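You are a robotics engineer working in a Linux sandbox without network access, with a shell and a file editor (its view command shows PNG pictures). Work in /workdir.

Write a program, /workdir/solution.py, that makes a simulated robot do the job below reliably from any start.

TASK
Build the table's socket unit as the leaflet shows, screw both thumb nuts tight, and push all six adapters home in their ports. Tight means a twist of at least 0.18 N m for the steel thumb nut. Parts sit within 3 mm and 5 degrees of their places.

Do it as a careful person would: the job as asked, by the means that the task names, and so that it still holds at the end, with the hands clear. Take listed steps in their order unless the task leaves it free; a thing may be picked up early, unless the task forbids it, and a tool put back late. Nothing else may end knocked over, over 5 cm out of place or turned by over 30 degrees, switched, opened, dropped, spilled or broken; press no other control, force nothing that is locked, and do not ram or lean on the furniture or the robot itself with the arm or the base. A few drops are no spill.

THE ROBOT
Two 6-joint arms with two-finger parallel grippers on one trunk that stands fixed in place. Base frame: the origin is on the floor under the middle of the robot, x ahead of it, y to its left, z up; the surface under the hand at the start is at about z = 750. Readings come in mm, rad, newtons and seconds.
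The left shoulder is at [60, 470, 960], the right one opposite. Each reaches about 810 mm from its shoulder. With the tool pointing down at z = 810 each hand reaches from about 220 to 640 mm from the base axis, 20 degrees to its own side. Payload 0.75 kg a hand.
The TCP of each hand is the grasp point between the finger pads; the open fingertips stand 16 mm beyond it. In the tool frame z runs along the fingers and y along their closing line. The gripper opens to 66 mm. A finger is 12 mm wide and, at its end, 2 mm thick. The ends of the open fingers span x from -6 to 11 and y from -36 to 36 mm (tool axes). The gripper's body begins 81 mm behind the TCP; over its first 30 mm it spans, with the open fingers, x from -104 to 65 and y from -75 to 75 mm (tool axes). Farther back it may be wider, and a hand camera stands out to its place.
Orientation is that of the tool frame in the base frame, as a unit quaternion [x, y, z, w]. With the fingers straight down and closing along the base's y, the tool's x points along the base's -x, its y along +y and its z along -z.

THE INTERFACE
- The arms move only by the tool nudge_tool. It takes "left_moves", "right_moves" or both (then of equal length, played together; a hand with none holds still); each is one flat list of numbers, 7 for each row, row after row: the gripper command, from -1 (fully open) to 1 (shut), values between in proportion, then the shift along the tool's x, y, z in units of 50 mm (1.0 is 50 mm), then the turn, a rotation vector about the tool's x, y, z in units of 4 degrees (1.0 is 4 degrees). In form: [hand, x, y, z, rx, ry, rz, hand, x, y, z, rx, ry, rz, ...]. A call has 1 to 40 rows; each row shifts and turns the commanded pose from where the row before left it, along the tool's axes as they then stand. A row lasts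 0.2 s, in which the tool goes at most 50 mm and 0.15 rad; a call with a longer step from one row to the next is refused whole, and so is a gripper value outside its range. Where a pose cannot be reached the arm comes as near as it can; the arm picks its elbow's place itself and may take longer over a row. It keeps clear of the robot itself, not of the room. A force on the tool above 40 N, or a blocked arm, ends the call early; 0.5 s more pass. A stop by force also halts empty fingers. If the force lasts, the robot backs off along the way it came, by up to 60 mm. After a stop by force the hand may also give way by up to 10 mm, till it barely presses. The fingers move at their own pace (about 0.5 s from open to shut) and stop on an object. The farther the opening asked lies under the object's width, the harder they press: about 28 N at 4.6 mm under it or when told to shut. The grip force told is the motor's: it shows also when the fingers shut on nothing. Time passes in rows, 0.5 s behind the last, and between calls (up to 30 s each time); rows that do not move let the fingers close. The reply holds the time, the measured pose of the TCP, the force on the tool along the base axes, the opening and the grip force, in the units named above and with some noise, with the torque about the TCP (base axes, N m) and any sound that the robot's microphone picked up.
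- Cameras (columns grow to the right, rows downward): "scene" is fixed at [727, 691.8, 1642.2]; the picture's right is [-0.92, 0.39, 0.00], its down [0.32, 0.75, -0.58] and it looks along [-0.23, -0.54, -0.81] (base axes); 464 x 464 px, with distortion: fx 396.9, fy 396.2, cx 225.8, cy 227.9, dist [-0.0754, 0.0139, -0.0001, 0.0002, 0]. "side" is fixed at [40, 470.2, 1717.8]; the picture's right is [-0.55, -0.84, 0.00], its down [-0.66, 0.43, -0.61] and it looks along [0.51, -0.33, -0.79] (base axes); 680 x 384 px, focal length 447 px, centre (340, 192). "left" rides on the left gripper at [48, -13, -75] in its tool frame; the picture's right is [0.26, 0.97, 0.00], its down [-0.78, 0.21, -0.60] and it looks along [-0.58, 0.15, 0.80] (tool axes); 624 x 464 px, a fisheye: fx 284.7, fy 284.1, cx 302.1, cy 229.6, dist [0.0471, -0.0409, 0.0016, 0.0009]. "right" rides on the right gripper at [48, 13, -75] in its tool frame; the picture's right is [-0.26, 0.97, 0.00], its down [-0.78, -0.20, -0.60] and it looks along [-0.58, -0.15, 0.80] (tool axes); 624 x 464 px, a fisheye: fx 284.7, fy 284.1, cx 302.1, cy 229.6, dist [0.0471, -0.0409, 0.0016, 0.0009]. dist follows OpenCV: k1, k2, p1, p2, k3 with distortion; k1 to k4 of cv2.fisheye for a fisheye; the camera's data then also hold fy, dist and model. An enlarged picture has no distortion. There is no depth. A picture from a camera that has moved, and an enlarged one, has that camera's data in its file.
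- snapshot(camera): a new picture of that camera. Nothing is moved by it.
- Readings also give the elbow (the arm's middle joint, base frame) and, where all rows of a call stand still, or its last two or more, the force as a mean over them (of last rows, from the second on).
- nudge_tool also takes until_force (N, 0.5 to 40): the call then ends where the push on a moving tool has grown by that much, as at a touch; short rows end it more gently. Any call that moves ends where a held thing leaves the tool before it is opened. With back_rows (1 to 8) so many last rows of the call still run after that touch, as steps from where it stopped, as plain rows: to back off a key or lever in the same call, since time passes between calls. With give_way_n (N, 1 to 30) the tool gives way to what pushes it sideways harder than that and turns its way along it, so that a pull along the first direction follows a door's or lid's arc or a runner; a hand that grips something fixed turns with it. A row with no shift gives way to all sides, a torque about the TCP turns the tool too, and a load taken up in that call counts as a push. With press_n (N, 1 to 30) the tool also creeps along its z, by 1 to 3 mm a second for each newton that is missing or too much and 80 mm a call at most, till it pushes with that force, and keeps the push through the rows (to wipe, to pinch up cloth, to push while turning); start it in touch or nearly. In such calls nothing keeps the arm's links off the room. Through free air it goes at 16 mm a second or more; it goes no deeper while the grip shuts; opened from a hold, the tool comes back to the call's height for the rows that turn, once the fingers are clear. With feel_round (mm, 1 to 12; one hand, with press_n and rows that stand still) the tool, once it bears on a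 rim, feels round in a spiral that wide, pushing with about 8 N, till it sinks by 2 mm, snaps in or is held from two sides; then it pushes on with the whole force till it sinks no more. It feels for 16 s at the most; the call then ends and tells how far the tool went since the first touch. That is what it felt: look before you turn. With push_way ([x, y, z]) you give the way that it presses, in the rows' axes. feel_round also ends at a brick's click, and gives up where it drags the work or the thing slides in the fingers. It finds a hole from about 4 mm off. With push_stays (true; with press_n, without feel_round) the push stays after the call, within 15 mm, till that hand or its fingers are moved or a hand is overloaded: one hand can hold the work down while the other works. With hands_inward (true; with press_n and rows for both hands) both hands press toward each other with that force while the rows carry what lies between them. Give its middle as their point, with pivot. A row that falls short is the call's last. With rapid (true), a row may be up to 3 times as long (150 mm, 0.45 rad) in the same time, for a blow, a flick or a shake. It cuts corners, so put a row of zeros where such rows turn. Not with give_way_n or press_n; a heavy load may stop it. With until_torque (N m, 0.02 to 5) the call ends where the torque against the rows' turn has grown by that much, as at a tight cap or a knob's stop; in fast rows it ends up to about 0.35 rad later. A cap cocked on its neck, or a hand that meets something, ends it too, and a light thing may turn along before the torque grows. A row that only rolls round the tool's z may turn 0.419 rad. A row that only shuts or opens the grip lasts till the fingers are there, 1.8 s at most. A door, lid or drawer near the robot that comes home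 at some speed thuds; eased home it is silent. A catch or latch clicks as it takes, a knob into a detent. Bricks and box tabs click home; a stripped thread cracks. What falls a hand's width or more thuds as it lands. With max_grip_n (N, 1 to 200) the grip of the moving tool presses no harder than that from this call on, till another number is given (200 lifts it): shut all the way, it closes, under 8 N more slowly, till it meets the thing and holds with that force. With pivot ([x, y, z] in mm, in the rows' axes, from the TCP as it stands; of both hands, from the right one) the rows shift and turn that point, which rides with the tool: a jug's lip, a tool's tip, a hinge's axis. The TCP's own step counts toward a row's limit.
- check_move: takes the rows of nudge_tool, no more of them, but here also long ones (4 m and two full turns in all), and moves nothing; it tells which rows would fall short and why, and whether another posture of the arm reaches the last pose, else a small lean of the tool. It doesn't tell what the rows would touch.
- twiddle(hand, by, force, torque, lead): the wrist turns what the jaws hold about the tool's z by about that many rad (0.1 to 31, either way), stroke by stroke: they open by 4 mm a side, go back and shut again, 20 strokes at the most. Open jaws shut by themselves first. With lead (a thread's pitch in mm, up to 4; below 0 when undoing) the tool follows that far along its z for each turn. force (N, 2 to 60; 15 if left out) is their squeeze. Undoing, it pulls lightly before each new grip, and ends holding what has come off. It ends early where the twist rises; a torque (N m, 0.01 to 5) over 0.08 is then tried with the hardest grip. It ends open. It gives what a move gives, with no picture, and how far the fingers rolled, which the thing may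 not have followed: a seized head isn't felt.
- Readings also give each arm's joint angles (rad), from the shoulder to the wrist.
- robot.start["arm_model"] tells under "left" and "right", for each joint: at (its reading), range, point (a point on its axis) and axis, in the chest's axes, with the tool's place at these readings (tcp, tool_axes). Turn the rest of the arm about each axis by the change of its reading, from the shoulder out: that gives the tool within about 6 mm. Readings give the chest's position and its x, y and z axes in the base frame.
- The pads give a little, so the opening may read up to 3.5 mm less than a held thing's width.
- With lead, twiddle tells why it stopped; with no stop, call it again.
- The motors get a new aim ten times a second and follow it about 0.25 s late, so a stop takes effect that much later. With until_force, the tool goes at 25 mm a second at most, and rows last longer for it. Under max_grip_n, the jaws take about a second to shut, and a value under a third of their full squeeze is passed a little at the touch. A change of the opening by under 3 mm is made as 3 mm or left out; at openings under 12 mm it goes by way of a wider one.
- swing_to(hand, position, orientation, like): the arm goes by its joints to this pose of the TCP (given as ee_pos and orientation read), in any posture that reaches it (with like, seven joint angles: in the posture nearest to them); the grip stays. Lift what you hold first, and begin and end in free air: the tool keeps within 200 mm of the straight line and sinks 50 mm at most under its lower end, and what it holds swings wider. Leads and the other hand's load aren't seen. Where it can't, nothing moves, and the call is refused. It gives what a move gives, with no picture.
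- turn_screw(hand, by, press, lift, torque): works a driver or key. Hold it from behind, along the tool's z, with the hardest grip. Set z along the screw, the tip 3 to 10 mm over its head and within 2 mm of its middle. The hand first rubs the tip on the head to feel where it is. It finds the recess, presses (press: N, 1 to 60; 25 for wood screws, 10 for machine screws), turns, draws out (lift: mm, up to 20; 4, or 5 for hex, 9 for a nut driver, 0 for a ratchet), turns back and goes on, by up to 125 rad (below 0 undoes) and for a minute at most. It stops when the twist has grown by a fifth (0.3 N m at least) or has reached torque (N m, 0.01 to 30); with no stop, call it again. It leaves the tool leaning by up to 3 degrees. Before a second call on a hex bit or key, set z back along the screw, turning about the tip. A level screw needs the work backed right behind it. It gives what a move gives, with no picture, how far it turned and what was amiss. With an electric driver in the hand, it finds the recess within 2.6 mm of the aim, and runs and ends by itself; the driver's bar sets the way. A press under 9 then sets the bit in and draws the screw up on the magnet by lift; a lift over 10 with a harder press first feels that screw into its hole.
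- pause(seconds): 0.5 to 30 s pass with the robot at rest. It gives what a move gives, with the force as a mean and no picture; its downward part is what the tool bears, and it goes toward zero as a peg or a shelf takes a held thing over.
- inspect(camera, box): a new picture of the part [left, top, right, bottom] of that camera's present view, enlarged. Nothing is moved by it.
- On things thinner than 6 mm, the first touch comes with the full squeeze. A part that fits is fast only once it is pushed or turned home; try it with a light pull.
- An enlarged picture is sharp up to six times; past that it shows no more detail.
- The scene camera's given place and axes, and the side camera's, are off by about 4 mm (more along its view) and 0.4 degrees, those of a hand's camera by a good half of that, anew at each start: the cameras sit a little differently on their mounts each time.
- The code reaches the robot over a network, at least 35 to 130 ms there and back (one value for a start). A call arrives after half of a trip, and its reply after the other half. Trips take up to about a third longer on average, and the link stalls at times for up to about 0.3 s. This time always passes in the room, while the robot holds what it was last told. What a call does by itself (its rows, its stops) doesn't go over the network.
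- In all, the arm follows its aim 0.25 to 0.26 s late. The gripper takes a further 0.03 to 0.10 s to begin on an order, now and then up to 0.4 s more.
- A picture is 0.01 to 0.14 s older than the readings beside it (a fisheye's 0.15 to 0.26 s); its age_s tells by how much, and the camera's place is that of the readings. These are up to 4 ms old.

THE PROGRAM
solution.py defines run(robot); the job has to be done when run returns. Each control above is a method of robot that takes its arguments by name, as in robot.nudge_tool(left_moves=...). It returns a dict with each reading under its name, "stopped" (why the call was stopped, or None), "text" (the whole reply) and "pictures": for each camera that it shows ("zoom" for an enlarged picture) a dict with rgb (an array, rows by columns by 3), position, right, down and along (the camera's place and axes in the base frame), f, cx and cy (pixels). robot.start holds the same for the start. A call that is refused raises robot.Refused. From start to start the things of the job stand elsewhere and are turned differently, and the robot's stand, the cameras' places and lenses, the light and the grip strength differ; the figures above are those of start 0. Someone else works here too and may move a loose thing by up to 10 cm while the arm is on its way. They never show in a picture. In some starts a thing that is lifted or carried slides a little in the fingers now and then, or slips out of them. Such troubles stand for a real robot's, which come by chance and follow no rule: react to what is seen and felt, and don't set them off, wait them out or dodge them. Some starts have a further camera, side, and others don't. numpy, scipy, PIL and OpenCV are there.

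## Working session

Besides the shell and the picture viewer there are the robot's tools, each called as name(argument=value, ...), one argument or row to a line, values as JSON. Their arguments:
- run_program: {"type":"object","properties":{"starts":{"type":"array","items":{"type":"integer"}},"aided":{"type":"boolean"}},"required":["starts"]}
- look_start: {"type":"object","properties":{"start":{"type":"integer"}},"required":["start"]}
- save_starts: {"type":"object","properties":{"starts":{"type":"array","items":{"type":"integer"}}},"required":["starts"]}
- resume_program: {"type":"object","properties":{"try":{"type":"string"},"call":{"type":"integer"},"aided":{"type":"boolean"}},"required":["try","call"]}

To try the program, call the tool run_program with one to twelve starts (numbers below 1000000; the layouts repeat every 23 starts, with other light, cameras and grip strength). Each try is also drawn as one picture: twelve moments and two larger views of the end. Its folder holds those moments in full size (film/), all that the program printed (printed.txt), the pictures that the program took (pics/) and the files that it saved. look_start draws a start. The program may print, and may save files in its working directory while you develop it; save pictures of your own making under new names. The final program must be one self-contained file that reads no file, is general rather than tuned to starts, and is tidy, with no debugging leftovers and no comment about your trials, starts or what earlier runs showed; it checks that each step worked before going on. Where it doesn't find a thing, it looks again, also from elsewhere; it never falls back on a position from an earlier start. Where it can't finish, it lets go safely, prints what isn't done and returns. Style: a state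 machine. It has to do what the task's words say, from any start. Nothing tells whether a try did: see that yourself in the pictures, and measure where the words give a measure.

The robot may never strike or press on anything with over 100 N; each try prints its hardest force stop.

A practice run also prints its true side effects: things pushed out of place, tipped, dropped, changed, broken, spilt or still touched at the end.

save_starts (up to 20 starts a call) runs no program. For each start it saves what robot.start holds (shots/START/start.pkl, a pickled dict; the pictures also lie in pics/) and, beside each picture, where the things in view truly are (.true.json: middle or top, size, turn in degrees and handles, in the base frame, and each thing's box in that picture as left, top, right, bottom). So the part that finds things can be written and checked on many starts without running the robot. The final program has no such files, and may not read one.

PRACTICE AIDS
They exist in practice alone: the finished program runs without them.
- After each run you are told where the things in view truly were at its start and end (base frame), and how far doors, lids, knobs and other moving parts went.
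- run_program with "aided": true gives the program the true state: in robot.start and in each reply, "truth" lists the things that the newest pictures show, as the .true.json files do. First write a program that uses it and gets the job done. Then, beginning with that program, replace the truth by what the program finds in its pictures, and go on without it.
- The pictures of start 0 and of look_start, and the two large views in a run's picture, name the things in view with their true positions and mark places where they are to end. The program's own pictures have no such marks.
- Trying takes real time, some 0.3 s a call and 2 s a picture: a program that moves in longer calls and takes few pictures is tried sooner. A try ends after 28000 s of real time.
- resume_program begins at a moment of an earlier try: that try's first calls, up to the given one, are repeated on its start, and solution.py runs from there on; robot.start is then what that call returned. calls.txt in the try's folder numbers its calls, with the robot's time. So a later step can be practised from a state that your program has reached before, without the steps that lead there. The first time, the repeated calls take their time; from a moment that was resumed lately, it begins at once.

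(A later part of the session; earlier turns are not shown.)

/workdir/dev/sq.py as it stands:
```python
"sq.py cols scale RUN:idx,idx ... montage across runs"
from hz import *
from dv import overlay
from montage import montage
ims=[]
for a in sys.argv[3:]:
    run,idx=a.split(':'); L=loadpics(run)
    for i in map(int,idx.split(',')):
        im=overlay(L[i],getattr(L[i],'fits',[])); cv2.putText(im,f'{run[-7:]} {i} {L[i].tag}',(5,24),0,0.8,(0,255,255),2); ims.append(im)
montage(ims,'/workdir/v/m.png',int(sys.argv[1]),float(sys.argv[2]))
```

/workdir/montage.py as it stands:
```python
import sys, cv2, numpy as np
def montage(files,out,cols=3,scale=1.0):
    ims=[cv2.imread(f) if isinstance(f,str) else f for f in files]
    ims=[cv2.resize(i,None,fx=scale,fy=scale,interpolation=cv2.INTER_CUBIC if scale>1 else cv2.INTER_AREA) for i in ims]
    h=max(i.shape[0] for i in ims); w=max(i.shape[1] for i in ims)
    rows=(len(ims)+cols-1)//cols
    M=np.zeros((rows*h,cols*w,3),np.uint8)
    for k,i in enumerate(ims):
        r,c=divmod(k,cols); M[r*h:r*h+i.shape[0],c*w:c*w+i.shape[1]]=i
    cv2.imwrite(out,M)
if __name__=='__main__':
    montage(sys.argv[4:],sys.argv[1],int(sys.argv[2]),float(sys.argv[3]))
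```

```bash
cd /workdir && cat src/60_plan.py src/90_job.py
```

```text
# ---------------------------------------------------------------- planning how a part gets to its place

HOVER, LIFT = 50.0, 45.0
SPARE_ROOM = 0.02
Step = namedtuple("Step", "part arm grasp source goal last")
Step.__doc__ = """One carry of a part: the arm and its grasp, the part's pose once the fingers have shut on it,
its pose afterwards, and whether that is the last of its chain."""


def ways_in_and_out(tools):
    """For each tool pose: itself, backed off along the fingers, and lifted."""
    backed = [tools @ shift(z=-distance) for distance in (0, 12, 28, HOVER)]
    lifted = [shift(z=height) @ tools for height in (15, LIFT)]
    return np.stack(backed + lifted, 1)


def finger_room(obstacles, own, tool, width, leaving=False):
    """The best play for each finger beside a part, and the gap that the hand then has on its way.

    A hand that is only leaving the part needs less play."""
    bonus = 3.0 * leaving
    poses = ways_in_and_out(tool[None])[0]
    lifted = obstacles.gaps(poses[4:], hand_balls(width), 12).min()
    best = (-np.inf, 0.0)
    for play in (11.0, 7.0, 4.0, 1.5):
        if min(play + bonus, lifted) > best[0]:
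            balls = hand_balls(min(width + 2 * play, FULL_OPENING))
            near = min(play, own.gaps(poses[:3], balls, 12).min()) + bonus
            best = max(best, (min(obstacles.gaps(poses[:4], balls, 12).min(), near, lifted), play))
    return best[1], best[0]


def own_obstacle(part, pose):
    return Obstacles([(pose, low, high) for low, high in part.pieces], table=False)


class Stance:
    """What each grasp costs an arm on a part in one pose. Gaps are worked out when they are asked for."""

    def __init__(self, arm, grasps, pose, obstacles, own, seated=False, extra=0.0, spare=0.0):
        self.arm, self.grasps, self.pose, self.obstacles, self.own, self.seated = arm, grasps, pose, obstacles, own, seated
        self.tools = pose @ np.array([grasp.pose for grasp in grasps])
        slope = np.degrees(np.arccos(np.clip(-self.tools[:, 2, 2], -1, 1)))
        tips = self.tools[:, 2, :3] @ FINGERTIPS[:, :3].T + self.tools[:, 2, 3:] - FINGERTIPS[:, 3]
        likely = (slope < 66) & (tips.min(1) > TABLE_Z + 0.6 - 1.5 * seated)
        room = np.full(len(grasps), -1.0)
        room[likely] = arm.room_left(ways_in_and_out(self.tools[likely])).min(1)
        cramped = 1.5 * np.exp(-room / 0.1) + 2.0 * seated * np.exp(-room / 0.03)
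        self.costs = np.where(room > -spare, extra + cramped + (slope / 60) ** 4, np.inf)
        self.checked = ~np.isfinite(self.costs)

    def check(self, index):
        """Adds the cost of a tight gap; tells whether that had been done before."""
        if self.checked[index]:
            return True
        _, gap = finger_room(self.obstacles, self.own, self.tools[index], self.grasps[index].width, self.seated)
        gap += 1.5 * self.seated
        self.costs[index] += 6 * np.exp(-gap / 1.5) if gap > 0.6 else np.inf
        self.checked[index] = True
        return False


def still_possible(arm, grasp, pose, obstacles, own, seated=False):
    """Whether a planned grasp can be kept on a part in this pose; it may use up the plan's margins."""
    tool = pose @ grasp.pose
    return (arm.room_left(ways_in_and_out(tool[None])).min() > -SPARE_ROOM
            and finger_room(obstacles, own, tool, grasp.width, seated)[1] > -0.5 - 2.0 * seated)


def distrust(part, grasp):
    """The cost of being like grasps that have failed on this part."""
    return sum(3 * np.exp(-(angle_between(grasp.pose[:3, 2], failed.pose[:3, 2]) / rad(15)) ** 2)
               for failed in part.failed_grasps
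               if failed.width == grasp.width and norm(grasp.pose[:3, 3] - failed.pose[:3, 3]) < 15)


def twisted_poses(part):
    """Poses into which shutting fingers can turn a part, each with its cost."""
    if part.kind == "nut":
        return [(part.pose @ turn(Z, rad(angle)), 0.0) for angle in (range(0, 360, 15) if part.pose[2, 2] < -0.7 else (0, 5, 10))]
    if part.kind == "hood":
        rims = [shift(0, side * (HOOD_Y - HOOD_RIM / 2), HOOD_TOP - 3) for side in (-1, 1)]
        return [(part.pose, 0.0)] + [
            (part.pose @ rim @ turn(X, -np.sign(rim[1, 3]) * rad(angle)) @ inverse(rim), (angle / 20) ** 2)
            for rim in rims for angle in (10, 18, 25)]
    slender = part.kind == "plug" and part.colour not in CHARGERS and abs(part.pose[2, 2]) < 0.5
    angles = [0] + [side * angle for angle in (7, 14, 21, 30, 40)[:5 if slender else 3] for side in (-1, 1)]
    return [(part.turned(part.pose, Z, rad(angle)), (angle / 11) ** 2) for angle in angles]


def plan_carries(part, arms, goals, spots, obstacles, held=None):
    """The cheapest chain of carries from where the part lies to one of the goals, by way of the spots.

    If the part is in a hand already, held is that arm with its grasp, which may use up the joints' spare room."""
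    grasps = part.grasps + ([held[1]] if held else [])
    own = np.array([grasp.cost for grasp in grasps])

    def place(pose, true_pose, **options):
        return [Stance(arm, grasps, pose, obstacles, own_obstacle(part, true_pose), **options) for arm in arms]

    def table(places):
        return np.array([[stance.costs for stance in stances] for stances in places], np.float32).reshape(len(places), -1)

    if held:
        starts = [place(np.eye(4), np.eye(4))]
        for stance in starts[0]:
            stance.costs[:], stance.checked[:] = np.inf, True
        starts[0][arms.index(held[0])].costs[-1] = 0
    else:
        doubts = np.array([distrust(part, grasp) for grasp in grasps])
        pads, starts = np.array([apply(grasp.pose, (0, 0, PAD)) for grasp in grasps]), []
        for pose, cost in twisted_poses(part):
            about_pads = np.linalg.norm(apply(pose, pads) - apply(part.pose, pads), axis=1) < 4.2
            starts.append(place(pose, part.pose, extra=np.where(about_pads, cost + doubts, np.inf)))
    spare = SPARE_ROOM * (np.arange(len(grasps)) >= len(part.grasps))
    ends = [place(goal, goal, seated=True, spare=spare) for goal in goals]
    stops, best = [], (np.inf, None)
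    for count, good_enough in enumerate((0.0, 10.0, 14.0, 40.0), 1):
        if best[0] < good_enough or (count > 1 and not spots):
            break
        if count == 2:
            stops = [place(spot, spot) for spot in spots]
        layers = [starts] + [stops] * (count - 1) + [ends]
        while True:
            total, trail = np.zeros(len(starts)), []
            for k in range(count):
                picked = total[:, None] + table(layers[k])
                weights = np.tile(own, len(arms)) * (1.0 if k == count - 1 else 0.3) + 4.0
                sums = picked.min(0) + weights + table(layers[k + 1])
                total = sums.min(1)
                trail.append((sums.argmin(1), picked.argmin(0)))
            if not total.min() < best[0]:
                break
            index, steps, sure = int(total.argmin()), [], True
            for k in reversed(range(count)):
                choice = trail[k][0][index]
                side, number = divmod(int(choice), len(grasps))
                target = layers[k + 1][index][side]
                index = trail[k][1][choice]
                source = layers[k][index][side]
                sure &= source.check(number) & target.check(number)
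                steps.insert(0, Step(part, arms[side], grasps[number], source.pose, target.pose, k == count - 1))
            if sure:
                best = (total.min(), steps)
                break
    return best[1]
# ---------------------------------------------------------------- the job, as a state machine

class Job:
    """Each state is a method that does its step and returns the name of the next state."""

    PATIENCE, TRIES_A_HOLD = 20, 2

    def __init__(self, robot):
        self.hands = Fitter(robot)
        self.state = "calibrate"
        self.part = self.step = self.arm = None
        self.troubles, self.tries = {}, 0
        self.moved_aside = []
        self.calibrated, self.reviewed = [], False

    def run(self):
        while self.state != "end":
            try:
                self.state = getattr(self, self.state)()
            except (Trouble, Blocked, np.linalg.LinAlgError) as trouble:
                self.state = self.note(trouble)

    def note(self, trouble):
        self.troubles.setdefault(self.part, []).extend([str(trouble)] * getattr(trouble, "weight", 1))
        if self.state in ("give_up", "finish"):
            return "finish" if self.state == "give_up" else "report"
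        return "recover" if len(self.troubles[self.part]) < self.PATIENCE else "give_up"

    def holder(self):
        return next((arm for arm in self.hands.arms if arm.load is not None), None)

    def calibrate(self):
        for arm in self.hands.arms:
            if arm not in self.calibrated:
                self.hands.calibrate(arm)
                self.calibrated.append(arm)
        return "survey"

    def survey(self):
        self.hands.survey()
        return "choose"

    def choose(self):
        """The first part in the leaflet's order that isn't done, and what it needs next."""
        self.part = next((part for part in self.hands.parts if not part.done), None)
        if self.part is None:
            return "review"
        if self.holder() is not None:
            return "plan"
        if self.part.pose is None:
            return "find"
        return "plan" if self.part.in_housing is None else "check"

    def find(self):
        if self.part.dropped:
            self.hands.find_in_seat(self.part)
        self.hands.find([self.part], self.part.last_seen)
        self.hands.find_in_seat(self.part)
        if self.part.pose is None:
            raise Trouble(f"the {self.part.name} wasn't found", 4)
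        return "choose"

    def plan(self):
        """Finds the next carry: of the part itself, or of one that is in its way."""
        hands, arm = self.hands, self.holder()
        if arm is not None:
            hands.check_hold(arm)
            arm.grasp = hands.held_grasp(arm)
        for part in self.candidates() if arm is None else [arm.load]:
            steps = self.carries(part, arm)
            if steps is not None:
                self.step, self.arm = steps[0], steps[0].arm
                if arm is None:
                    return "take"
                if not self.step.last or part is not self.part:
                    return "lay_down"
                if self.tries < self.TRIES_A_HOLD:
                    return "insert"
        if arm is not None:
            return "put_away"
        self.part.lose(self.part.centre)
        raise Trouble(f"no way was found to handle the {self.part.name}")

    def candidates(self):
        """The parts to take next: those that lean on this one or lie by its seat, itself, or else its neighbours."""
        part, hands = self.part, self.hands
        by_seat = hands.neighbours(part, hands.housing @ part.seats[0], 4)
        leaning = [other for other in hands.neighbours(part, part.pose, 5) if other.leans()]
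        near = [other for other in hands.neighbours(part, part.pose, 40) if other not in self.moved_aside]
        return [other for other in by_seat + leaning if other not in self.moved_aside] + [part] + near[:2]

    def carries(self, part, arm):
        hands, held = self.hands, None if arm is None else (arm, arm.grasp)
        if part is not self.part:
            return plan_carries(part, hands.arms, hands.spots(part, aside=True), [], hands.obstacles(part), held)
        goals = [moved(hands.housing @ seat, (0, 0, planning_height(part))) for seat in part.seats]
        return plan_carries(part, hands.arms, goals, hands.spots(part), hands.obstacles(part), held)

    def take(self):
        self.tries = 0
        self.hands.take(self.step)
        return "plan"

    def lay_down(self):
        """A part that wouldn't go in is recognised anew once it lies."""
        self.hands.lay_down(self.arm, self.step.goal)
        if self.step.part is not self.part:
            self.moved_aside.append(self.step.part)
        elif self.tries:
            self.part.sure, self.part.last_seen = False, self.part.centre
            self.hands.confirm()
        return "choose"

    def put_away(self):
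        part = self.holder().load
        self.hands.put_away(self.holder())
        raise Trouble(f"the {part.name} couldn't be fitted as it was held")

    def insert(self):
        self.tries += 1
        goal = inverse(self.hands.housing) @ self.step.goal
        self.part.fast = self.hands.insert(self.arm, min(self.part.seats, key=lambda seat: norm(seat[:3, 0] - goal[:3, 0])))
        return "check"

    def check(self):
        """Looks whether the part is in its seat; if it doesn't seem so, once more from a better place."""
        part, hands = self.part, self.hands
        at_hand = self.arm is not None and (hands.in_reach_of_view(self.arm, part) or hands.in_plain_view(self.arm, part))
        if not (at_hand and hands.is_in_place(self.arm, part)):
            self.arm = hands.go_near(part)
            if not hands.is_in_place(self.arm, part):
                self.doubt_place(part)
                raise Trouble(f"the {part.name} isn't in its place", 2)
        if part.kind in ("nut", "plug") and not part.fast:
            return "tighten" if part.kind == "nut" else "press_home"
        part.done = True
        return "choose"

    def doubt_place(self, part):
        """Decides how to go on with a part that isn't seen in its seat. One that may be fast is never pulled at."""
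        if part.kind == "nut" and part.fast:
            part.fast = False
        elif part.kind == "nut" or part.fast or not self.hands.look_again(self.arm, part):
            part.lose(part.centre)
        else:
            part.in_housing = None

    def tighten(self):
        self.arm, self.part.fast = self.hands.tighten(self.part), True
        return "check"

    def press_home(self):
        self.arm, self.part.fast = self.hands.press_home(self.part)
        if not self.part.fast:
            self.part.in_housing = None
            raise Trouble(f"the {self.part.name} doesn't snap in", 2)
        return "check"

    def review(self):
        """Has each adapter checked once more, as later ones may have disturbed it."""
        if self.reviewed:
            return "finish"
        self.reviewed = True
        for part in self.hands.parts:
            part.done = part.kind != "plug"
        return "choose"

    def recover(self):
        """Gets the hands out from among the things, to start afresh."""
        for arm in self.hands.arms:
            self.hands.withdraw(arm)
        if len(self.calibrated) < len(self.hands.arms):
            return "calibrate"
        if not self.hands.surveyed:
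            return "survey"
        return "choose" if self.hands.housing_seen or self.arm is None else "find_housing"

    def find_housing(self):
        self.hands.housing_seen = True
        self.hands.find_housing_again(self.arm)
        return "choose"

    def give_up(self):
        arm = self.holder()
        if arm is not None:
            self.hands.withdraw(arm)
            self.hands.put_away(arm)
        return "finish"

    def finish(self):
        for arm in self.hands.arms:
            self.hands.withdraw(arm)
            self.hands.swing(arm, PARKED, 0)
        return "report"

    def report(self):
        left = [part.name for part in self.hands.parts if not part.done]
        if left:
            print(f"Not done: {', '.join(left)}. The last trouble: {self.troubles[self.part][-1]}.")
        else:
            print("The socket unit is built, both nuts are tight and all six adapters are home.")
        return "end"


def run(robot):
    Job(robot).run()
```

```bash
cd /workdir && python3 dev/lg.py 041_start140 1476 2100 -identify -askew -view| cut -c1-150 | head -100; cat src/50_room.py
```

```text
== 041_start140
1477.2 [841] CHECK blue plug
1477.2 #201 housing [0.1 0 0] r[0 -0.0 0.0]
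1477.2 #202 blue plug sup 0.65 n 79 moved [1.0 4.6 -0.6] [1.8 -0.5 -1.7]
1477.2 #202 height -0.2
1477.2 [843] TAKE green plug right w11 45L>45L to [512 50]
1481.9 #203 green plug sup 0.78 n 85 moved [0.8 15.3 -3.9] [-0.1 -0.1 0]
1486.2 crept [-1 0.1 -1] [0.1 0.2 -0.1]
1487.3 shut 9.9 32.6
1490.3 #204 load sup 0.68 n 102 change [6.5 -1.4 -8.7] r[3.7 6.4 4.5] w 9.9
1490.3 [852] INSERT green plug right w11 52L>52L to [512 50]
1494.5 #205 load sup 0.74 n 101 change [0 0.1 -2.7] r[0.4 -4.2 0] w 9.9
1497.8 crept [-0.7 -0.5 -4.2] [-0.3 0.5 -0.4] at [511 49 818]
1497.8 #206 load sup 0.68 n 101 change [0 -0.1 0.9] r[-0.1 1.2 0.1] w 9.9
1497.8 #207 housing [0 0 0] r[0.0 0 0.0]
1497.8 seat rel [-0.5 1 17.5] r[0.6 1.5 -0.4]
1499.1 crept [-3.2 1.2 -1.9] [-0.2 0.2 -0.1] rel [1.1 3.3 16.1] r[0.2 0.1 -0.0]
1500.4 crept [1.9 0.4 5.4] [0.6 0 -0.1] rel [0.7 -1.9 20.4] r[-0.0 -0.6 -0.0]
1501.8 crept [2.1 -0.1 3] [0.3 -0.2 -0.1] rel [0 -2.2 15] r[-0.2 -0.3 -0.0]
1503.5 crept [-0.8 0.2 -1.3] [0.3 0.2 -0.3] rel [0.3 0.9 6.6] r[0.2 -0.3 -0.2]
1505.3 press 3 rel [-0.6 1.9 7] r[0.4 -0.0 -0.0] F [-12 -11 8]
1507.2 press 6 rel [-0.4 1.9 6.7] r[0.5 -0.1 -0.2] F [-15 -12 10]
1509 press 9 rel [0.6 2.3 5.7] r[0.4 -0.3 0.0] F [-7 -5 11]
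1513.2 crept [-1.4 -0.9 -2.9] [-0.3 0.5 -0.2] rel [-1 1.7 19.1] r[0.5 0.2 -0.1]
1513.2 #208 load sup 0.72 n 100 change [-0.2 -0.2 -0.8] r[0.6 2.4 0] w 9.9
1513.2 #209 housing [0 0.1 0] r[0.0 0 0]
1513.2 seat rel [-2.4 1.6 20.3] r[-0.1 2.6 -0.6]
1514.6 crept [-0.6 0.5 4.5] [0.2 -0.3 0.2] rel [0.6 0.5 22.5] r[-0.2 -0.1 0.2]
1516 crept [-2 -0.3 -0.9] [-0.1 0.1 0.2] rel [-0.4 2.1 14.1] r[0.1 0.1 0.2]
1517.2 crept [-2.5 -0.5 -4.3] [-0.1 0.2 0.1] rel [-0.6 2.6 7.7] r[0.2 0.1 0.0]
1518.4 crept [-0.2 0.6 -0.6] [0.1 0 -0.3] rel [0.6 0.2 7.4] r[0.0 -0.0 -0.3]
1520.2 press 3 rel [0 -1.6 7.1] r[-0.0 -0.3 -0.2] F [0 0 6]
1522.1 press 6 rel [0.3 -1.1 6.7] r[-0.3 -0.3 -0.0] F [-13 -9 9]
1523.9 press 9 rel [0.7 -0.8 6.2] r[-0.2 -0.3 -0.3] F [-13 -10 11]
1538.2 ! nudge_tool right hand out of reach approached as far as the arm can: row 2 (row 2: joint 2 at its end (1 is at the shoulder); short by 0 mm a
1538.2 feel rel [3.2 -0.5 4] r[-0.1 -0.2 -0.9] F [0 1 11]
1540.9 press 10 rel [2.1 -0.6 0.7] r[-0.4 -0.5 0.1] F [5 5 11]
1542.8 press 10 rel [2.3 -0.4 0.6] r[-0.4 -0.5 0.1] F [6 6 13]
1544.6 press 15 rel [3.3 -0.1 -0.7] r[-1.2 -0.7 0.1] F [8 10 15]
1545.5 ! nudge_tool right hand out of reach approached as far as the arm can: row 1 (row 1: joint 2 at its end (1 is at the shoulder); short by 4 mm a
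1545.5 press 20 rel [3.2 -0.1 -0.8] r[-1.2 -0.7 0.1] F [6 7 14]
1547.8 ! nudge_tool right hand out of reach approached as far as the arm can: row 4 (row 4: joint 2 at its end (1 is at the shoulder); short by 19 mm 
1547.8 press 25 rel [3.6 0.3 -1.7] r[-1.8 -0.8 0.1] F [21 20 17]
1550.1 ! nudge_tool right hand out of reach approached as far as the arm can: row 4 (row 4: joint 2 at its end (1 is at the shoulder); short by 23 mm 
1550.1 press 30 rel [2.6 0.4 -3.6] r[-2.2 -0.6 0.6] F [23 21 19]
1550.1 #210 load sup 0.25 n 93 change [-0.7 -0.6 -0.3] r[0.2 0.6 0.0] w 9.9
1550.1 #211 load sup 0.26 n 68 change [-0.7 -0.3 -0.3] r[0.0 0.5 0.1] w 9.9
1550.1 #212 housing None
1550.1 seat rel [2.6 0.3 -3.7] r[-2.2 -0.6 0.6]
1556.6 [894] CHECK green plug
1556.6 #213 housing None
1556.6 #214 green plug sup 0.18 n 100 moved [-2.6 -4.1 -0.7] [-1.3 -1.1 1.5]
1556.6 #214 height None
1556.6 NOT IN PLACE green plug
1564.7 near green plug
1564.7 #215 housing [0 0 0] r[0 0 0]
1564.7 #216 green plug sup 0.20 n 115 moved [1.0 4.0 0.7] [-2.5 4 -2]
1564.7 #216 height None
1564.7 NOT IN PLACE green plug
1564.7 #217 green plug sup 0.31 n 110 moved [-13.6 11.5 2.3] [-0.4 0.7 -3.9]
1564.7 #218 green plug sup 0.31 n 105 moved [-10.2 16.9 -1.5] [1.2 -0.7 1.4]
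1564.7 TROUBLE the green plug isn't in its place
1564.7 [902] RECOVER green plug
1564.7 [902] FIND green plug
1574.6 #220 green plug sup 0.39 n 58 moved [2.8 -23.8 1.4] [0.2 0.2 112.5]
1574.6 #220 green plug sup 0.34 n 83 moved [1.9 -24.5 1.8] [0.3 -0.4 93.8]
1574.6 #220 green plug sup 0.25 n 14 moved [-12.5 -58.9 44.3] [86.7 28.2 28.3]
1574.6 #220 green plug sup 0.79 n 110 moved [10.9 -55.2 0.6] [115.3 22.3 -115.6]
1574.6 #220 green plug sup 0.15 n 60 moved [-29.0 -52.1 4.9] [-34.7 31.6 67.9]
1574.6 #220 green plug sup 0.65 n 114 moved [-2.0 11.3 1.9] [30.5 68.9 -46.1]
1583 near green plug
1583 #221 green plug sup 0.45 n 60 moved [6.7 -13.8 -1.7] [-0.1 0.2 89.7]
1583 #221 green plug sup 0.29 n 112 moved [-3.8 2.1 2.5] [0.3 -0.6 92.7]
1583 #221 green plug sup 0.25 n 12 moved [-55.3 -32.1 0.3] [0 0 95.6]
1583 #221 green plug sup 0.81 n 109 moved [7.7 -47.3 2.9] [115.5 23.2 -115.6]
1583 #221 green plug sup 0.58 n 43 moved [-45.3 -23.2 0.1] [45.1 38.7 87.1]
1583 #221 green plug sup 0.62 n 100 moved [-3.4 6.7 15.5] [44.1 91.9 -22.3]
1583 TROUBLE no way was found to handle the green plug
1583 [909] RECOVER green plug
1583 [909] FIND green plug
1605.8 #223 green plug sup 0.47 n 50 moved [1.2 -22.2 1.2] [0 0.4 113.2]
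1605.8 #223 green plug sup 0.34 n 89 moved [3.1 -26.9 1] [0.1 -0.2 89.5]
1605.8 #223 green plug sup 0.53 n 8 moved [-16.2 -55.7 44.4] [88.6 18.5 18.5]
1605.8 #223 green plug sup 0.83 n 111 moved [10.5 -55.4 2.6] [115.1 23.3 -115.8]
1605.8 #223 green plug sup 0.13 n 42 moved [-4.9 -32.3 3.0] [18 40.7 -134.6]
1605.8 #223 green plug sup 0.66 n 113 moved [16.6 -33.9 6.0] [-92.1 26.2 105.6]
1614.4 near green plug
1614.4 #224 green plug sup 0.46 n 58 moved [8.3 -12.5 -2.7] [-0.1 0.1 112]
1614.4 #224 green plug sup 0.31 n 108 moved [4.2 5.7 0.8] [-0.1 0 112.2]
1614.4 #224 green plug sup 0.34 n 13 moved [-55.5 -30.3 0.5] [0 0 85]
1614.4 #224 green plug sup 0.84 n 112 moved [7.4 -46.5 2.8] [115.6 23.3 -115.6]
1614.4 #224 green plug sup 0.47 n 40 moved [-47.1 -19.3 13.8] [64.5 67.9 65.7]
1614.4 #224 green plug sup 0.62 n 102 moved [-3.6 7.3 15.2] [44.2 92 -22]
1614.4 TROUBLE no way was found to handle the green plug
1614.4 [916] RECOVER green plug
1614.4 [916] FIND green plug
1633.5 #226 green plug sup 0.55 n 33 moved [-2.5 -0.0 -2.8] [-0.2 -0.4 111]
1633.5 #226 green plug sup 0.34 n 68 moved [2.4 -2.5 0.7] [-0.4 0 110.9]
1633.5 #226 green plug sup 0.65 n 34 moved [-36.6 -54.4 4.7] [0.2 0 90.9]
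1633.5 #226 green plug sup 0.84 n 98 moved [12.3 -59.6 1.2] [115.3 23.1 -116.1]
# ---------------------------------------------------------------- keeping clear of things

def grid(low, high, step):
    axes = [np.linspace(a, b, int(np.ceil(abs(b - a) / step)) + 1) for a, b in zip(low, high)]
    return np.array(list(itertools.product(*axes)))


def balls_filling(low, high, radius):
    """Rows (x, y, z, radius) of balls that line a box from inside."""
    low, high = np.add(low, 0.8 * radius), np.subtract(high, 0.8 * radius)
    points = grid(low, np.maximum(low, high), 1.3 * radius)
    points = points[(np.isclose(points, low) | np.isclose(points, np.maximum(low, high))).any(1)]
    return np.c_[points, np.full(len(points), radius)]


def finger_balls():
    """One finger, its y counted outward from half the opening."""
    levels = [16, -39, -50, -60, -81]
    outline = np.array([(-5.5, 6.5, 0, 2.5), (-20, 19, 3, 20), (-24, 28, 5.5, 23), (-25, 29, 6, 23), (-19, 19, 7, 23)])
    balls = []
    for z in (15, 12, 9, 6, 2, -2, -7, -12, -18, -25, -33, -42, -52, -63, -74):
        x0, x1, y0, y1 = (np.interp(-z, -np.array(levels), column) for column in outline.T)
        radius = (y1 - y0) / 2
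        for x in np.linspace(x0 + radius, x1 - radius, int(np.ceil((x1 - x0) / max(1.5 * radius, 3.5)))):
            balls.append((x, (y0 + y1) / 2, z, radius))
    return np.array(balls)


FINGER_BALLS = finger_balls()
FINGERTIPS = FINGER_BALLS[FINGER_BALLS[:, 2] > 10]
BODY_BALLS = np.concatenate([
    balls_filling((-28, -75, -105), (28, 75, -81), 10), balls_filling((43, -26, -98), (66, 26, -69), 8),
    balls_filling((-116, -32, -138), (-62, 32, -83), 12), balls_filling((-70, -30, -150), (50, 30, -95), 20),
    balls_filling((-45, -50, -235), (45, 50, -105), 28)])


def hand_balls(opening):
    finger = FINGER_BALLS + (0, opening / 2, 0, 0)
    return np.concatenate([finger, finger * (1, -1, 1, 1), BODY_BALLS])


def box_balls(pose, low, high, radius=3.0):
    balls = balls_filling(low, high, min(radius, 0.5 * np.subtract(high, low).min()))
    return np.c_[apply(pose, balls[:, :3]), balls[:, 3]]


class Obstacles:
    """Boxes, each given as (pose, low corner, high corner), and the table top."""

    def __init__(self, boxes, table=True):
        self.table = table
        self.halves = [np.subtract(high, low) / 2 for _, low, high in boxes]
        self.inward = [inverse(pose @ shift(*np.add(low, high) / 2)) for pose, low, high in boxes]

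    def gaps(self, poses, balls, enough=30.0):
        """For each pose, the least gap between the balls that ride with it and any obstacle, up to enough."""
        poses = np.reshape(poses, (-1, 4, 4))
        points = balls[:, :3] @ poses[:, :3, :3].transpose(0, 2, 1) + poses[:, None, :3, 3]
        radii = np.broadcast_to(balls[:, 3], points.shape[:2])
        lowest = points[..., 2] - radii
        gaps = np.minimum(lowest.min(1) - TABLE_Z, enough) if self.table else np.full(len(poses), enough)
        owner = np.broadcast_to(np.arange(len(poses))[:, None], radii.shape).ravel()
        points, radii, lowest = points.reshape(-1, 3), radii.ravel(), lowest.ravel()
        for inward, half in zip(self.inward, self.halves):
            top = inverse(inward)[2, 3] + np.abs(inward[:3, 2]) @ half
            near = np.nonzero(lowest < top + enough)[0]
            beyond = np.abs(apply(inward, points[near])) - half
            close = beyond.max(1) < enough + radii[near]
            beyond, near = beyond[close], near[close]
            distance = np.linalg.norm(np.maximum(beyond, 0), axis=1) + np.minimum(beyond.max(1), 0)
            np.minimum.at(gaps, owner[near], distance - radii[near])
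        return gaps


def route(arm, start, goal, obstacles, balls, margin=14.0):
    """Joint angles to pass through from start to goal, keeping the balls clear of the obstacles; or None."""
    end_gaps = obstacles.gaps([arm.pose_at(start), arm.pose_at(goal)], balls)

    def clear(a, b):
        count = int(np.abs(b - a) @ (30, 30, 25, 10, 12, 8)) + 3
        poses = np.array([arm.pose_at(a + (b - a) * part) for part in np.linspace(0, 1, count)])
        need = np.full(count, margin)
        for end, gap in zip((start, goal), end_gaps):
            away = np.linalg.norm(poses[:, :3, 3] - arm.pose_at(end)[:3, 3], axis=1)
            need = np.minimum(need, gap - 1 + 0.1 * away)
        return (obstacles.gaps(poses, balls) >= need).all()

    def raised(joints, amount):
        return np.maximum(joints - amount * np.array([0, 1.0, -0.35, 0, -0.5, 0]), JOINT_LOW)

    def drawn_in(joints):
        return np.r_[joints[0], 0.0, 1.55, 0.0, 1.45, joints[5]]

    ways = [[]]
    for amount in (0.1, 0.2, 0.35):
        ways += [[raised((start + goal) / 2, amount)], [raised(start, amount), raised(goal, amount)]]
    for amount in (0.1, 0.25):
        ways.append([raised(start, amount), drawn_in(start), drawn_in(goal), raised(goal, amount)])
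    for way in ways:
        stops = [start, *way, goal]
        if all(clear(a, b) for a, b in zip(stops, stops[1:])):
            return stops
    return None


VIEW_TURNS = np.array([hand_pointing(rad(yaw), rad(tilt)) @ turn(X, rad(lean))
                       for yaw in range(0, 360, 15) for tilt in range(-55, 46, 10) for lean in (-20, 0, 20)])


def viewpoints(arm, target, distance, upward=0.15):
    """Tool poses within reach from which the camera has the target a little above its middle."""
    cameras = VIEW_TURNS @ arm.mount
    ways = unit(cameras[:, :3, 2] - upward * cameras[:, :3, 1])
    cameras[:, :3, 3] = target - distance * ways
    poses = cameras @ inverse(arm.mount)
    keep = arm.room_left(poses) > 0.05
    return poses[keep], ways[keep]


def effort(start, joints):
    """About how many seconds it takes to go from the joint angles start to others."""
    return np.linalg.norm((joints - start) * (2.6, 2.4, 1.9, 1.4, 1.4, 1.4), axis=-1)


def first_clear(poses, costs, obstacles, balls, margin):
    """The number of the cheapest pose that keeps the margin, or None."""
    order = np.argsort(costs)
    order = order[np.isfinite(costs[order])]
    for first in range(0, len(order), 12):
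        batch = order[first:first + 12]
        good = batch[obstacles.gaps(poses[batch], balls, margin + 1) >= margin]
        if len(good):
            return good[0]
    return NoneException ignored on flushing sys.stdout:
BrokenPipeError: [Errno 32] Broken pipe
```

```bash
cd /workdir && cat src/80_hands.py
```

```text
# ---------------------------------------------------------------- taking parts, laying them down, fitting them in

EMPTY, PAD_GIVE, POOR_HOLD = 3.0, 1.2, 9.0
HAND_TURNS = [hand_pointing(rad(yaw), rad(tilt)) @ turn(X, rad(lean)) for yaw in range(0, 360, 15)
              for tilt in range(-60, 61, 10) for lean in range(-45, 46, 15) if np.cos(rad(tilt)) * np.cos(rad(lean)) > 0.49]


def entry_height(part):
    """How high above its seat a part is when it first can bear on a rim."""
    if part.kind == "plug":
        return PLUGS[part.colour].tip
    return {"module": RIM - BAY_FLOOR, "hood": STUD_TOP - ROOF_TOP + HOOD_ROOF, "nut": STUD_TOP - ROOF_TOP}[part.kind]


def planning_height(part):
    """How high above its seat the fingers need to bring a part."""
    return {"module": 2.5, "hood": 0.0, "nut": 6.0, "plug": 0.0}[part.kind]


def held_crosswise(part, grasp, opening):
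    """Whether the opening tells that the fingers hold a plug by its other pair of sides."""
    if part.kind != "plug" or grasp.width not in PLUGS[part.colour][:2]:
        return False
    other = sum(PLUGS[part.colour][:2]) - grasp.width
    return abs(opening + PAD_GIVE - other) < min(abs(opening + PAD_GIVE - grasp.width) - 0.6, 1.0)


class Hands(Lookout):
    """What the hands can do with a part."""

    def take(self, step):
        part, arm, grasp, rig = step.part, step.arm, step.grasp, self.rig
        twist = inverse(part.pose) @ step.source
        play, _ = finger_room(self.obstacles(part), own_obstacle(part, part.pose), step.source @ grasp.pose, grasp.width)
        opening = min(grasp.width + 2 * play, FULL_OPENING)
        arm.set_grip(opening)
        self.travel(arm, step.source @ grasp.pose @ shift(z=-HOVER))
        if not self.look_again(arm, part):
            part.lose(part.centre)
            raise Trouble(f"the {part.name} isn't where it was")
        if not still_possible(arm, grasp, part.pose @ twist, self.obstacles(part), own_obstacle(part, part.pose)):
            raise Trouble(f"the {part.name} needs another grasp")
        part.failed_grasps.append(grasp)
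        if not self.reach_round(arm, part.pose @ twist @ grasp.pose, (opening - grasp.width) / 2):
            raise Trouble(f"the fingers didn't get round the {part.name}")
        rig.set_opening(arm, 0)
        if not -4.0 < arm.opening - grasp.width < 6.0 + 25 * norm(rotvec(twist)):
            rig.set_opening(arm, min(opening, arm.opening + 8) if part.kind == "hood" else opening)
            raise Trouble(f"the fingers missed the {part.name}")
        guesses = [inverse(arm.tool) @ pose for pose in (part.pose @ twist, part.pose)]
        for hold in guesses:
            hold[1, 3] -= apply(hold @ grasp.pose, (0, 0, PAD))[1]
        arm.load, arm.grasp, part.in_housing = part, grasp, None
        part.fast = part.dropped = False
        arm.load_in_view = arm.first_in_view = inverse(arm.mount) @ guesses[0]
        shut = arm.tool
        for height, speed in ((16, 8), (LIFT, 20)):
            rig.glide(arm, moved(shut, (0, 0, height)), speed, free=False)
            self.check_hold(arm)
        if held_crosswise(part, grasp, arm.opening):
            arm.grasp = Grasp(inverse(QUARTER_TURN) @ grasp.pose, arm.opening + PAD_GIVE, grasp.cost)
            guesses = [hold @ QUARTER_TURN for hold in guesses]
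            arm.load_in_view = arm.first_in_view = inverse(arm.mount) @ guesses[0]
        self.look_at_load(arm, others=[inverse(arm.mount) @ hold for hold in guesses[1:] if norm(rotvec(twist)) > 0.01])
        part.failed_grasps.pop()

    def reach_round(self, arm, tool, play):
        """Brings the open fingers round a part, lining them up first if they have little play. Tells if they got there."""
        self.rig.glide(arm, tool @ shift(z=-22), 30)
        for distance in (20, 18.5):
            if abs((inverse(tool) @ arm.tool)[1, 3]) > 0.3 * play:
                self.rig.glide(arm, tool @ shift(z=-distance), 3)
        for distance, speed in ((7, 10), (0, 6)):
            self.rig.glide(arm, tool @ shift(z=-distance), speed)
        return (inverse(tool) @ arm.tool)[2, 3] > -6

    def check_hold(self, arm):
        """Makes sure that the fingers still hold their part, if only by a thinner piece of it."""
        if arm.opening < EMPTY:
            part = arm.load
            part.lose(apply(arm.tool @ self.hold(arm), part.middle))
            arm.load, part.dropped = None, True
            raise Trouble(f"the {part.name} has left the fingers")
        if arm.opening < arm.grasp.width - 5:
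            arm.grasp = Grasp(arm.grasp.pose, arm.opening + PAD_GIVE, arm.grasp.cost + POOR_HOLD)

    def look_at_load(self, arm, others=()):
        """Finds out how the part lies in the fingers."""
        self.check_hold(arm)
        part = arm.load
        for size in (1.25, 1.9):
            corners = part.middle + size * (part.corners - part.middle)
            picture = self.rig.picture(arm, apply(arm.tool @ self.hold(arm), corners))
            if self.fit_load(picture, others).support > 0.6:
                break

    def held_grasp(self, arm):
        """The grasp as it has turned out; it is the poorer, the more the part has slid."""
        pose, planned = inverse(self.hold(arm)), arm.grasp
        slid = norm(apply(pose, (0, 0, PAD)) - apply(planned.pose, (0, 0, PAD)))
        askew = angle_between(pose[:3, 1], planned.pose[:3, 1])
        return Grasp(pose, planned.width, planned.cost + (slid / 2.5) ** 2 + (askew / rad(1.5)) ** 2)

    def let_go(self, arm, pose):
        """Opens the fingers and backs the hand away from a part that stays in this pose."""
        part, rig = arm.load, self.rig
        tool = pose @ inverse(self.hold(arm))
        play, _ = finger_room(self.obstacles(part), Obstacles([], table=False), tool, arm.grasp.width, True)
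        rig.sync(arm)
        rig.set_opening(arm, arm.opening + 1 + 2 * (max(play, 6.0) if part.kind == "hood" else play))
        arm.load, part.pose = None, pose
        self.back_off(arm)

    def back_off(self, arm):
        self.rig.glide(arm, moved(arm.tool @ shift(z=-20), (0, 0, 2)), 10, free=False)
        self.rig.glide(arm, moved(arm.tool @ shift(z=20 - HOVER), (0, 0, 5)), 20, rest=1, free=False)

    def withdraw(self, arm):
        """Lifts a hand that is low among the things: an empty one along its fingers, a laden one straight up."""
        if arm.load is not None:
            self.check_hold(arm)
            height = apply(arm.tool @ self.hold(arm), arm.load.corners)[:, 2].min() - TABLE_Z
            if height < 70:
                self.rig.glide(arm, moved(arm.tool, (0, 0, max(70 - height, 15))), 10, rest=1, free=False)
            self.look_at_load(arm)
        elif self.obstacles().gaps(arm.tool, hand_balls(arm.opening))[0] < 15:
            self.back_off(arm)
        if self.surveyed:
            self.housing_may_have_slid(0.7, 2.0)

    def put_away(self, arm):
        """Leaves the held part on a free spot of the table, as nearly on a face as the hand can, to be found anew."""
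        part, hold = arm.load, self.hold(arm)
        points = {tuple(np.round(apply(spot, part.middle)[:2])) for spot in self.spots(part)}
        poses = np.array([part.resting(turned @ frame(hold[:3, :3]), x, y, 0.0, TABLE_Z + drop)
                          for turned in HAND_TURNS for x, y in points for drop in (0, 6)])
        tools, drops = poses @ inverse(hold), np.tile((0, 0.3), len(poses) // 2)
        upright = np.clip(poses[:, 2, 2], -1, 1)
        askew = np.abs(np.arcsin(upright)) if part.kind == "plug" else np.arccos(upright)
        room = arm.room_left(ways_in_and_out(tools)).min(1)
        costs = np.where(room > 0, 2 * askew + np.abs(tools[:, 2, 1]) + 0.5 * np.exp(-np.abs(room) / 0.1) + drops, np.inf)
        index = first_clear(shift(z=3) @ tools, costs, self.obstacles(), self.balls(arm), 2.0)
        if index is None:
            raise Trouble(f"there is nowhere to put the {part.name}", 4)
        self.lay_down(arm, poses[index])
        part.lose(part.centre)

    def lay_down(self, arm, spot):
        self.travel(arm, self.tool_over(arm, spot, LIFT))
        self.look_at_load(arm)
        tool = self.tool_over(arm, spot, 0)
        self.rig.glide(arm, moved(tool, (0, 0, 10)), 15, free=False)
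        self.check_hold(arm)
        self.rig.press(arm, moved(tool, (0, 0, -3)), 4, apply(spot, arm.load.middle), 6)
        self.let_go(arm, moved(spot, (arm.tool[:3, 3] - tool[:3, 3]) * (1, 1, 0)))

    def tool_over(self, arm, seat, height):
        return moved(seat, (0, 0, height)) @ inverse(self.hold(arm))

    def offset(self, arm, seat):
        """Where the held part is against its seat: how far beside it, and how high above it."""
        x, y, z = (inverse(seat) @ arm.tool @ self.hold(arm))[:3, 3]
        return np.hypot(x, y), z

    def sight_seat(self, arm, own_seat):
        """Where a seat lies as the camera sees it from here."""
        self.look_at_load(arm)
        housing = self.fit_housing(self.rig.picture(arm, apply(self.housing, HOUSING_CORNERS)))
        return (self.housing if housing is None else housing) @ own_seat

    def push(self, arm, seat, height, newtons):
        """Pushes the held part down toward a height over its seat; returns the height that it has got to."""
        self.rig.press(arm, self.tool_over(arm, seat, height), newtons, seat[:3, 3])
        self.check_hold(arm)
        return self.offset(arm, seat)[1]

    def sink(self, arm, seat, newtons):
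        """Pushes the held part down for as long as it gives way; returns the height that it has got to."""
        height = self.offset(arm, seat)[1]
        for _ in range(8):
            before, height = height, self.push(arm, seat, max(height - 3, 0), newtons)
            if before - height < 0.8 or before < 3 or self.rig.snapped():
                break
        return height

    def feel(self, arm, seat):
        self.rig.feel(arm, 3 if arm.load.kind == "module" else 9, 3)
        self.check_hold(arm)
        arm.first_in_view = arm.load_in_view
        return self.offset(arm, seat)

    def aim_for(self, arm, seat):
        """A module that is held by one end is aimed toward that end: on a rim at the other, it would swing in the fingers."""
        lever = apply(seat @ inverse(self.hold(arm)), (0, 0, PAD)) - seat[:3, 3]
        return moved(seat, np.clip(0.08 * lever, -1, 1) * (1, 1, 0)) if arm.load.kind == "module" else seat

    def start_in(self, arm, own_seat):
        """Gets the held part past the rim of its place. Returns the seat's pose in the room."""
        part, rig = arm.load, self.rig
        entry, seat = entry_height(part), self.housing @ own_seat
        self.travel(arm, self.tool_over(arm, seat, LIFT + 3))
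        self.look_at_load(arm)
        for attempt in range(4):
            if attempt:
                rig.glide(arm, moved(arm.tool, (0, 0, max(entry + 8 - self.offset(arm, seat)[1], 5))), 8, free=False)
                self.housing_may_have_slid(0.3, 1.0)
            self.check_hold(arm)
            rig.glide(arm, self.tool_over(arm, seat, entry + 20), 15)
            rig.glide(arm, self.tool_over(arm, seat, entry + 13), 6, rest=1)
            seat = self.sight_seat(arm, own_seat)
            goal = moved(seat, (0, 0, planning_height(part)))
            if not still_possible(arm, self.held_grasp(arm), goal, self.obstacles(), own_obstacle(part, goal), True):
                raise Trouble(f"the {part.name} has shifted in the fingers")
            aim = self.aim_for(arm, seat)
            for height in (9, 6, 3):
                rig.glide(arm, self.tool_over(arm, aim, entry + height), 4)
            rig.glide(arm, self.tool_over(arm, aim, entry - 1), 3, free=False)
            for newtons in (3, 6, 9) if part.kind == "plug" else (3,):
                if self.push(arm, aim, entry - 2, newtons) < entry - 4 and self.offset(arm, seat)[0] < 4:
                    return seat
            if self.offset(arm, seat)[0] < 2.2 + 0.5 * attempt:
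                beside, height = self.feel(arm, seat)
                if height < entry - 4 and beside < 4.5:
                    return seat
        raise Trouble(f"the {part.name} doesn't go in")

    def insert(self, arm, own_seat):
        """Fits the held part into a seat and lets go of it. Tells whether it snapped in.

        Each try makes the hold count as a poorer one, so that a part that won't go in is taken anew."""
        part, rig = arm.load, self.rig
        rig.sounds.clear()
        arm.grasp = arm.grasp._replace(cost=arm.grasp.cost + POOR_HOLD / 2)
        seat = self.start_in(arm, own_seat)
        if part.kind == "plug":
            for newtons in (10, 15, 20, 25, 30):
                if rig.snapped():
                    self.push(arm, seat, self.offset(arm, seat)[1] - 1, min(newtons, 24))
                    break
                if self.sink(arm, seat, newtons) < -5:
                    break
        else:
            for _ in range(4):
                if self.sink(arm, seat, 4) < planning_height(part) + 3.5 or self.feel(arm, seat)[0] > 4.5:
                    break
        snapped = part.kind == "plug" and rig.snapped()
        self.housing_may_have_slid(0.3, 1.0)
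        seat = self.sight_seat(arm, own_seat)
        beside, height = self.offset(arm, seat)
        lean = angle_between((arm.tool @ self.hold(arm))[:3, 2], Z)
        deep_enough = entry_height(part) - 3.5 if part.kind == "plug" else planning_height(part) + 4.5
        if not snapped and (beside > 4.5 or height > deep_enough or lean > rad(9)):
            raise Trouble(f"the {part.name} doesn't go all the way in")
        part.in_housing = own_seat @ shift(z=max(height, 0) if part.kind in ("nut", "plug") and not snapped else 0)
        self.let_go(arm, self.housing @ part.in_housing)
        return snapped

    def is_in_place(self, arm, part):
        """Looks whether a part stands in its seat. A loose nut or plug may be part of the way in: notes how far."""
        self.housing_may_have_slid(0.2, 0.7)
        housing = self.fit_housing(self.rig.picture(arm, apply(self.housing, HOUSING_CORNERS)))
        own_seat = shift(z=part.seats[0][2, 3] - part.in_housing[2, 3]) @ part.in_housing
        seat = (self.housing if housing is None else housing) @ own_seat
        most = entry_height(part) if part.kind in ("nut", "plug") and not part.fast else 6.0 * (part.kind == "nut")
        corners = part.middle + (1 + 6 / part.radius) * (part.corners - part.middle)
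        height = self.height_in_seat(self.rig.picture(arm, apply(seat, np.r_[corners, corners + most * Z])), part, seat, most)
        if height is None:
            return False
        part.in_housing = own_seat @ shift(z=max(height, 0))
        part.pose = self.housing @ part.in_housing
        return True

    def height_in_seat(self, picture, part, seat, most):
        """How high, up to most, a part stands in a seat; None if it fits better elsewhere, or not at all."""
        solids, middle = self.solids(part), apply(seat, part.middle)
        doubt = spread(shift(*middle), 0.4 if part.kind == "hood" else 1.5, (1.0, 1.0, 1.5))
        fits = [fit_shape(picture, part.seated_shape, moved(seat, height * Z), doubt, solids)
                for height in np.arange(0, most + 1, 3)]
        best = max(fits, key=lambda fit: fit.support - 0.004 * (fit.pose[2, 3] - seat[2, 3]))
        if part.kind in ("module", "plug"):
            free = self.fit_part(picture, part, [best.pose], 6, 4.0)
            best = free if free.support > best.support + 0.08 else best
        miss = apply(best.pose, part.middle) - middle
        too_dark = part.tone == "white" and picture.colours(picture.pixels(body_points(part, best.pose))[None]).mean() < 0.45
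        astray = norm(miss[:2]) > 4.5 or not -5 < miss[2] < most + 5 or best.pose[2, 2] < np.cos(rad(8))
        if best.support < 0.52 or too_dark or astray or lacks_port(picture, part, best.pose, solids):
            return None
        return min(miss[2], most)

    def find_in_seat(self, part):
        """Looks whether a missing part that was last seen by its seat has dropped into it.

        A plug that was found standing in its port counts as being in it."""
        seat, last_seen = self.housing @ part.seats[0], part.last_seen
        if part.pose is None and last_seen is not None and norm((last_seen - seat[:3, 3])[:2]) < 40:
            part.pose, part.in_housing = seat, part.seats[0]
            if not self.is_in_place(self.go_near(part), part):
                part.pose = part.in_housing = None
        elif part.pose is not None and part.kind == "plug" and part.in_housing is None:
            if norm(part.pose[:2, 3] - seat[:2, 3]) < 5 and part.pose[2, 2] > np.cos(rad(8)):
                part.pose, part.in_housing = seat, part.seats[0]

    def press_home(self, plug):
        """Pushes on the top of a plug that stands in its port, with shut fingers. Tells whether it snapped in."""
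        rig, top = self.rig, PLUGS[plug.colour].height
        tools = np.array([shift(z=top) @ hand_pointing(rad(yaw), rad(tilt)) @ shift(z=-16)
                          for yaw in range(0, 360, 15) for tilt in range(0, 41, 5)])
        home = self.housing @ shift(*plug.in_housing[:2, 3], plug.seats[0][2, 3])
        arm, tool = self.best_tool(home @ tools, hand_balls(0), self.obstacles(plug))
        arm.set_grip(0)
        self.travel(arm, moved(tool, (0, 0, LIFT)))
        housing = self.fit_housing(rig.picture(arm, apply(self.housing, HOUSING_CORNERS)))
        if housing is not None:
            tool = housing @ inverse(self.housing) @ tool
        height = plug.pose[2, 3] - home[2, 3]
        for rise, speed in ((15, 20), (8, 6), (4, 4)):
            rig.glide(arm, moved(tool, (0, 0, height + rise)), speed)
        rig.sounds.clear()
        for newtons in (3, 8, 14, 20, 25, 30, 33):
            last = rig.snapped()
            stopped = rig.press(arm, moved(tool, (0, 0, max(height - 2, 0))), newtons, apply(tool, (0, 0, 16)))
            height = arm.tool[2, 3] - tool[2, 3]
            if stopped or last or height < -4:
                break
        rig.sync(arm)
        rig.glide(arm, moved(arm.tool, (0, 0, LIFT)), 15, rest=1, free=False)
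        self.housing_may_have_slid(0.3, 1.0)
        return arm, rig.snapped()

    def best_tool(self, tools, balls, obstacles):
        """The arm and the one of the tool poses that is most upright, well within reach and clear."""
        rooms = np.array([arm.room_left(ways_in_and_out(tools)).min(1) for arm in self.arms])
        costs = np.where(rooms > 0, 10 * (1 + tools[:, 2, 2]) + np.exp(-np.abs(rooms) / 0.1), np.inf)
        index = first_clear(tools, costs.min(0), obstacles, balls, 2.0)
        if index is None:
            raise Trouble("no hand can get there")
        return self.arms[costs[:, index].argmin()], tools[index]
```

```bash
cd /workdir && python3 dev/lg.py 041_start140 0 330 '+plug' '+tray' | cut -c1-150 | head -60; cd dev && python3 sq.py 3 0.66 041_start140:193,203,204,206,210,216
```

```text
== 041_start140
75.1 #11 red plug sup 0.91 n 113 moved [-32.4 19.6 -1.6] [-0.1 -0.4 58.4]
75.1 identify red [394.2 10.6] -> ['red plug' array([385. 27. 759]) 90 '']
75.1 #12 blue plug sup 0.82 n 67 moved [0.5 -0.6 -1.7] [0.1 0.1 93.1]
75.1 #12 blue plug sup 0.66 n 56 moved [-5.3 -9.2 4.7] [-14.4 89 14.4]
75.1 identify blue [467.5 -128.1] -> ['blue plug' array([481. -167. 793]) 0 '']
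75.1 #13 green plug sup 0.95 n 47 moved [0.5 -3 -1.0] [0.3 -0.3 92.9]
75.1 identify green [534.7 -224.6] -> ['green plug' array([539. -256. 798]) 0 '']
75.1 #14 yellow plug sup 0.92 n 80 moved [-1.2 -0.9 -1.5] [0 0 92.1]
75.1 identify yellow [595.1 -228.1] -> ['yellow plug' array([589. -254. 793]) 0 '']
75.1 #15 orange plug sup 0.93 n 46 moved [-0.3 0.8 -3.2] [-0.1 0.1 93.9]
75.1 identify orange [532.4 -127.6] -> ['orange plug' array([536. -164. 789]) 0 '']
75.1 view right [562 -412 1071] missing ['black module' 'white module' 'red module' 'blue module' 'green module' 'yellow module' 'orange module' 'grey
89.3 #29 white plug sup 0.63 n 100 moved [-3.0 -99.8 15.2] [-90.6 0.1 0.3]
89.3 #30 white plug sup 0.34 n 134 moved [12.1 -52.9 1.0] [0.4 0.1 88.4]
89.3 #30 white plug sup 0.38 n 140 moved [10.1 -43.0 6.1] [46.7 -5.2 90.1]
89.3 #30 white plug sup 0.34 n 136 moved [32.6 -30.0 -0.7] [0.1 0.1 -1]
89.3 view right [410 68 1023] missing ['black module' 'green module' 'yellow module' 'orange module' 'right nut' 'left nut' 'white plug']
100.7 view right [573 -372 1078] missing ['black module' 'green module' 'yellow module' 'orange module' 'white plug']
112.6 view left [481 338 1078] missing ['white plug']
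121 #44 white plug sup 0.38 n 163 moved [-7.8 -8.8 2.8] [-0.2 0.2 -95.2]
121 #44 white plug sup 0.63 n 97 moved [29.6 -26.0 29.6] [67.8 -4.3 8.7]
121 #44 white plug sup 0.42 n 153 moved [68.2 -0.5 0.4] [0.3 -0.3 -121.9]
121 #45 white plug sup 0.41 n 167 moved [-16.1 -28.3 -0.7] [0 0.3 88.1]
121 #45 white plug sup 0.45 n 145 moved [-22.8 32.0 17.7] [60 -2.8 3.1]
121 #45 white plug sup 0.32 n 162 moved [17.3 -4.3 21.4] [-126.5 2.1 126.4]
121 view left [629 563 1052] missing ['white plug']
127 #47 white plug sup 0.94 n 151 moved [-19.9 -12.8 6.7] [-0.4 -0.6 118.2]
127 identify white [416.6 -221.4] -> ['white plug' array([415. -192. 768]) 89 '']
152.7 near red plug
152.7 #56 red plug sup 0.93 n 171 moved [-18.5 -7.8 -1.0] [0 -0.7 59.6]
152.7 identify red [389.4 29.0] -> ['red plug' array([384. 29. 760]) 90 '']
159.6 near orange plug
159.6 #57 green plug sup 0.90 n 59 moved [0.6 -0.1 -1.1] [-0.1 0 93.7]
159.6 identify green [565.2 -273.0] -> ['green plug' array([539. -256. 798]) 0 '']
159.6 #58 yellow plug sup 0.91 n 96 moved [2.1 -0.7 -1.6] [0.4 0 91.9]
159.6 identify yellow [624.3 -267.9] -> ['yellow plug' array([590. -254. 793]) 0 '']
159.6 #59 orange plug sup 0.88 n 70 moved [2.6 -0.9 -1.8] [0.1 0.3 93]
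159.6 #59 orange plug sup 0.48 n 53 moved [-3.9 -19 30.5] [89.3 8 8]
159.6 identify orange [554.8 -155.3] -> ['orange plug' array([537. -165. 791]) 0 '']
162 near blue plug
162 #60 blue plug sup 0.94 n 73 moved [1.7 0.5 -2.1] [0.1 0.2 92.1]
162 identify blue [500.9 -158.7] -> ['blue plug' array([482. -167. 792]) 0 '']
164.1 near white plug
164.1 #63 white plug sup 0.93 n 159 moved [-20.7 -31.5 7.4] [-0.6 -0.4 117.5]
164.1 identify white [423.4 -188.3] -> ['white plug' array([416. -191. 769]) 89 '']
```

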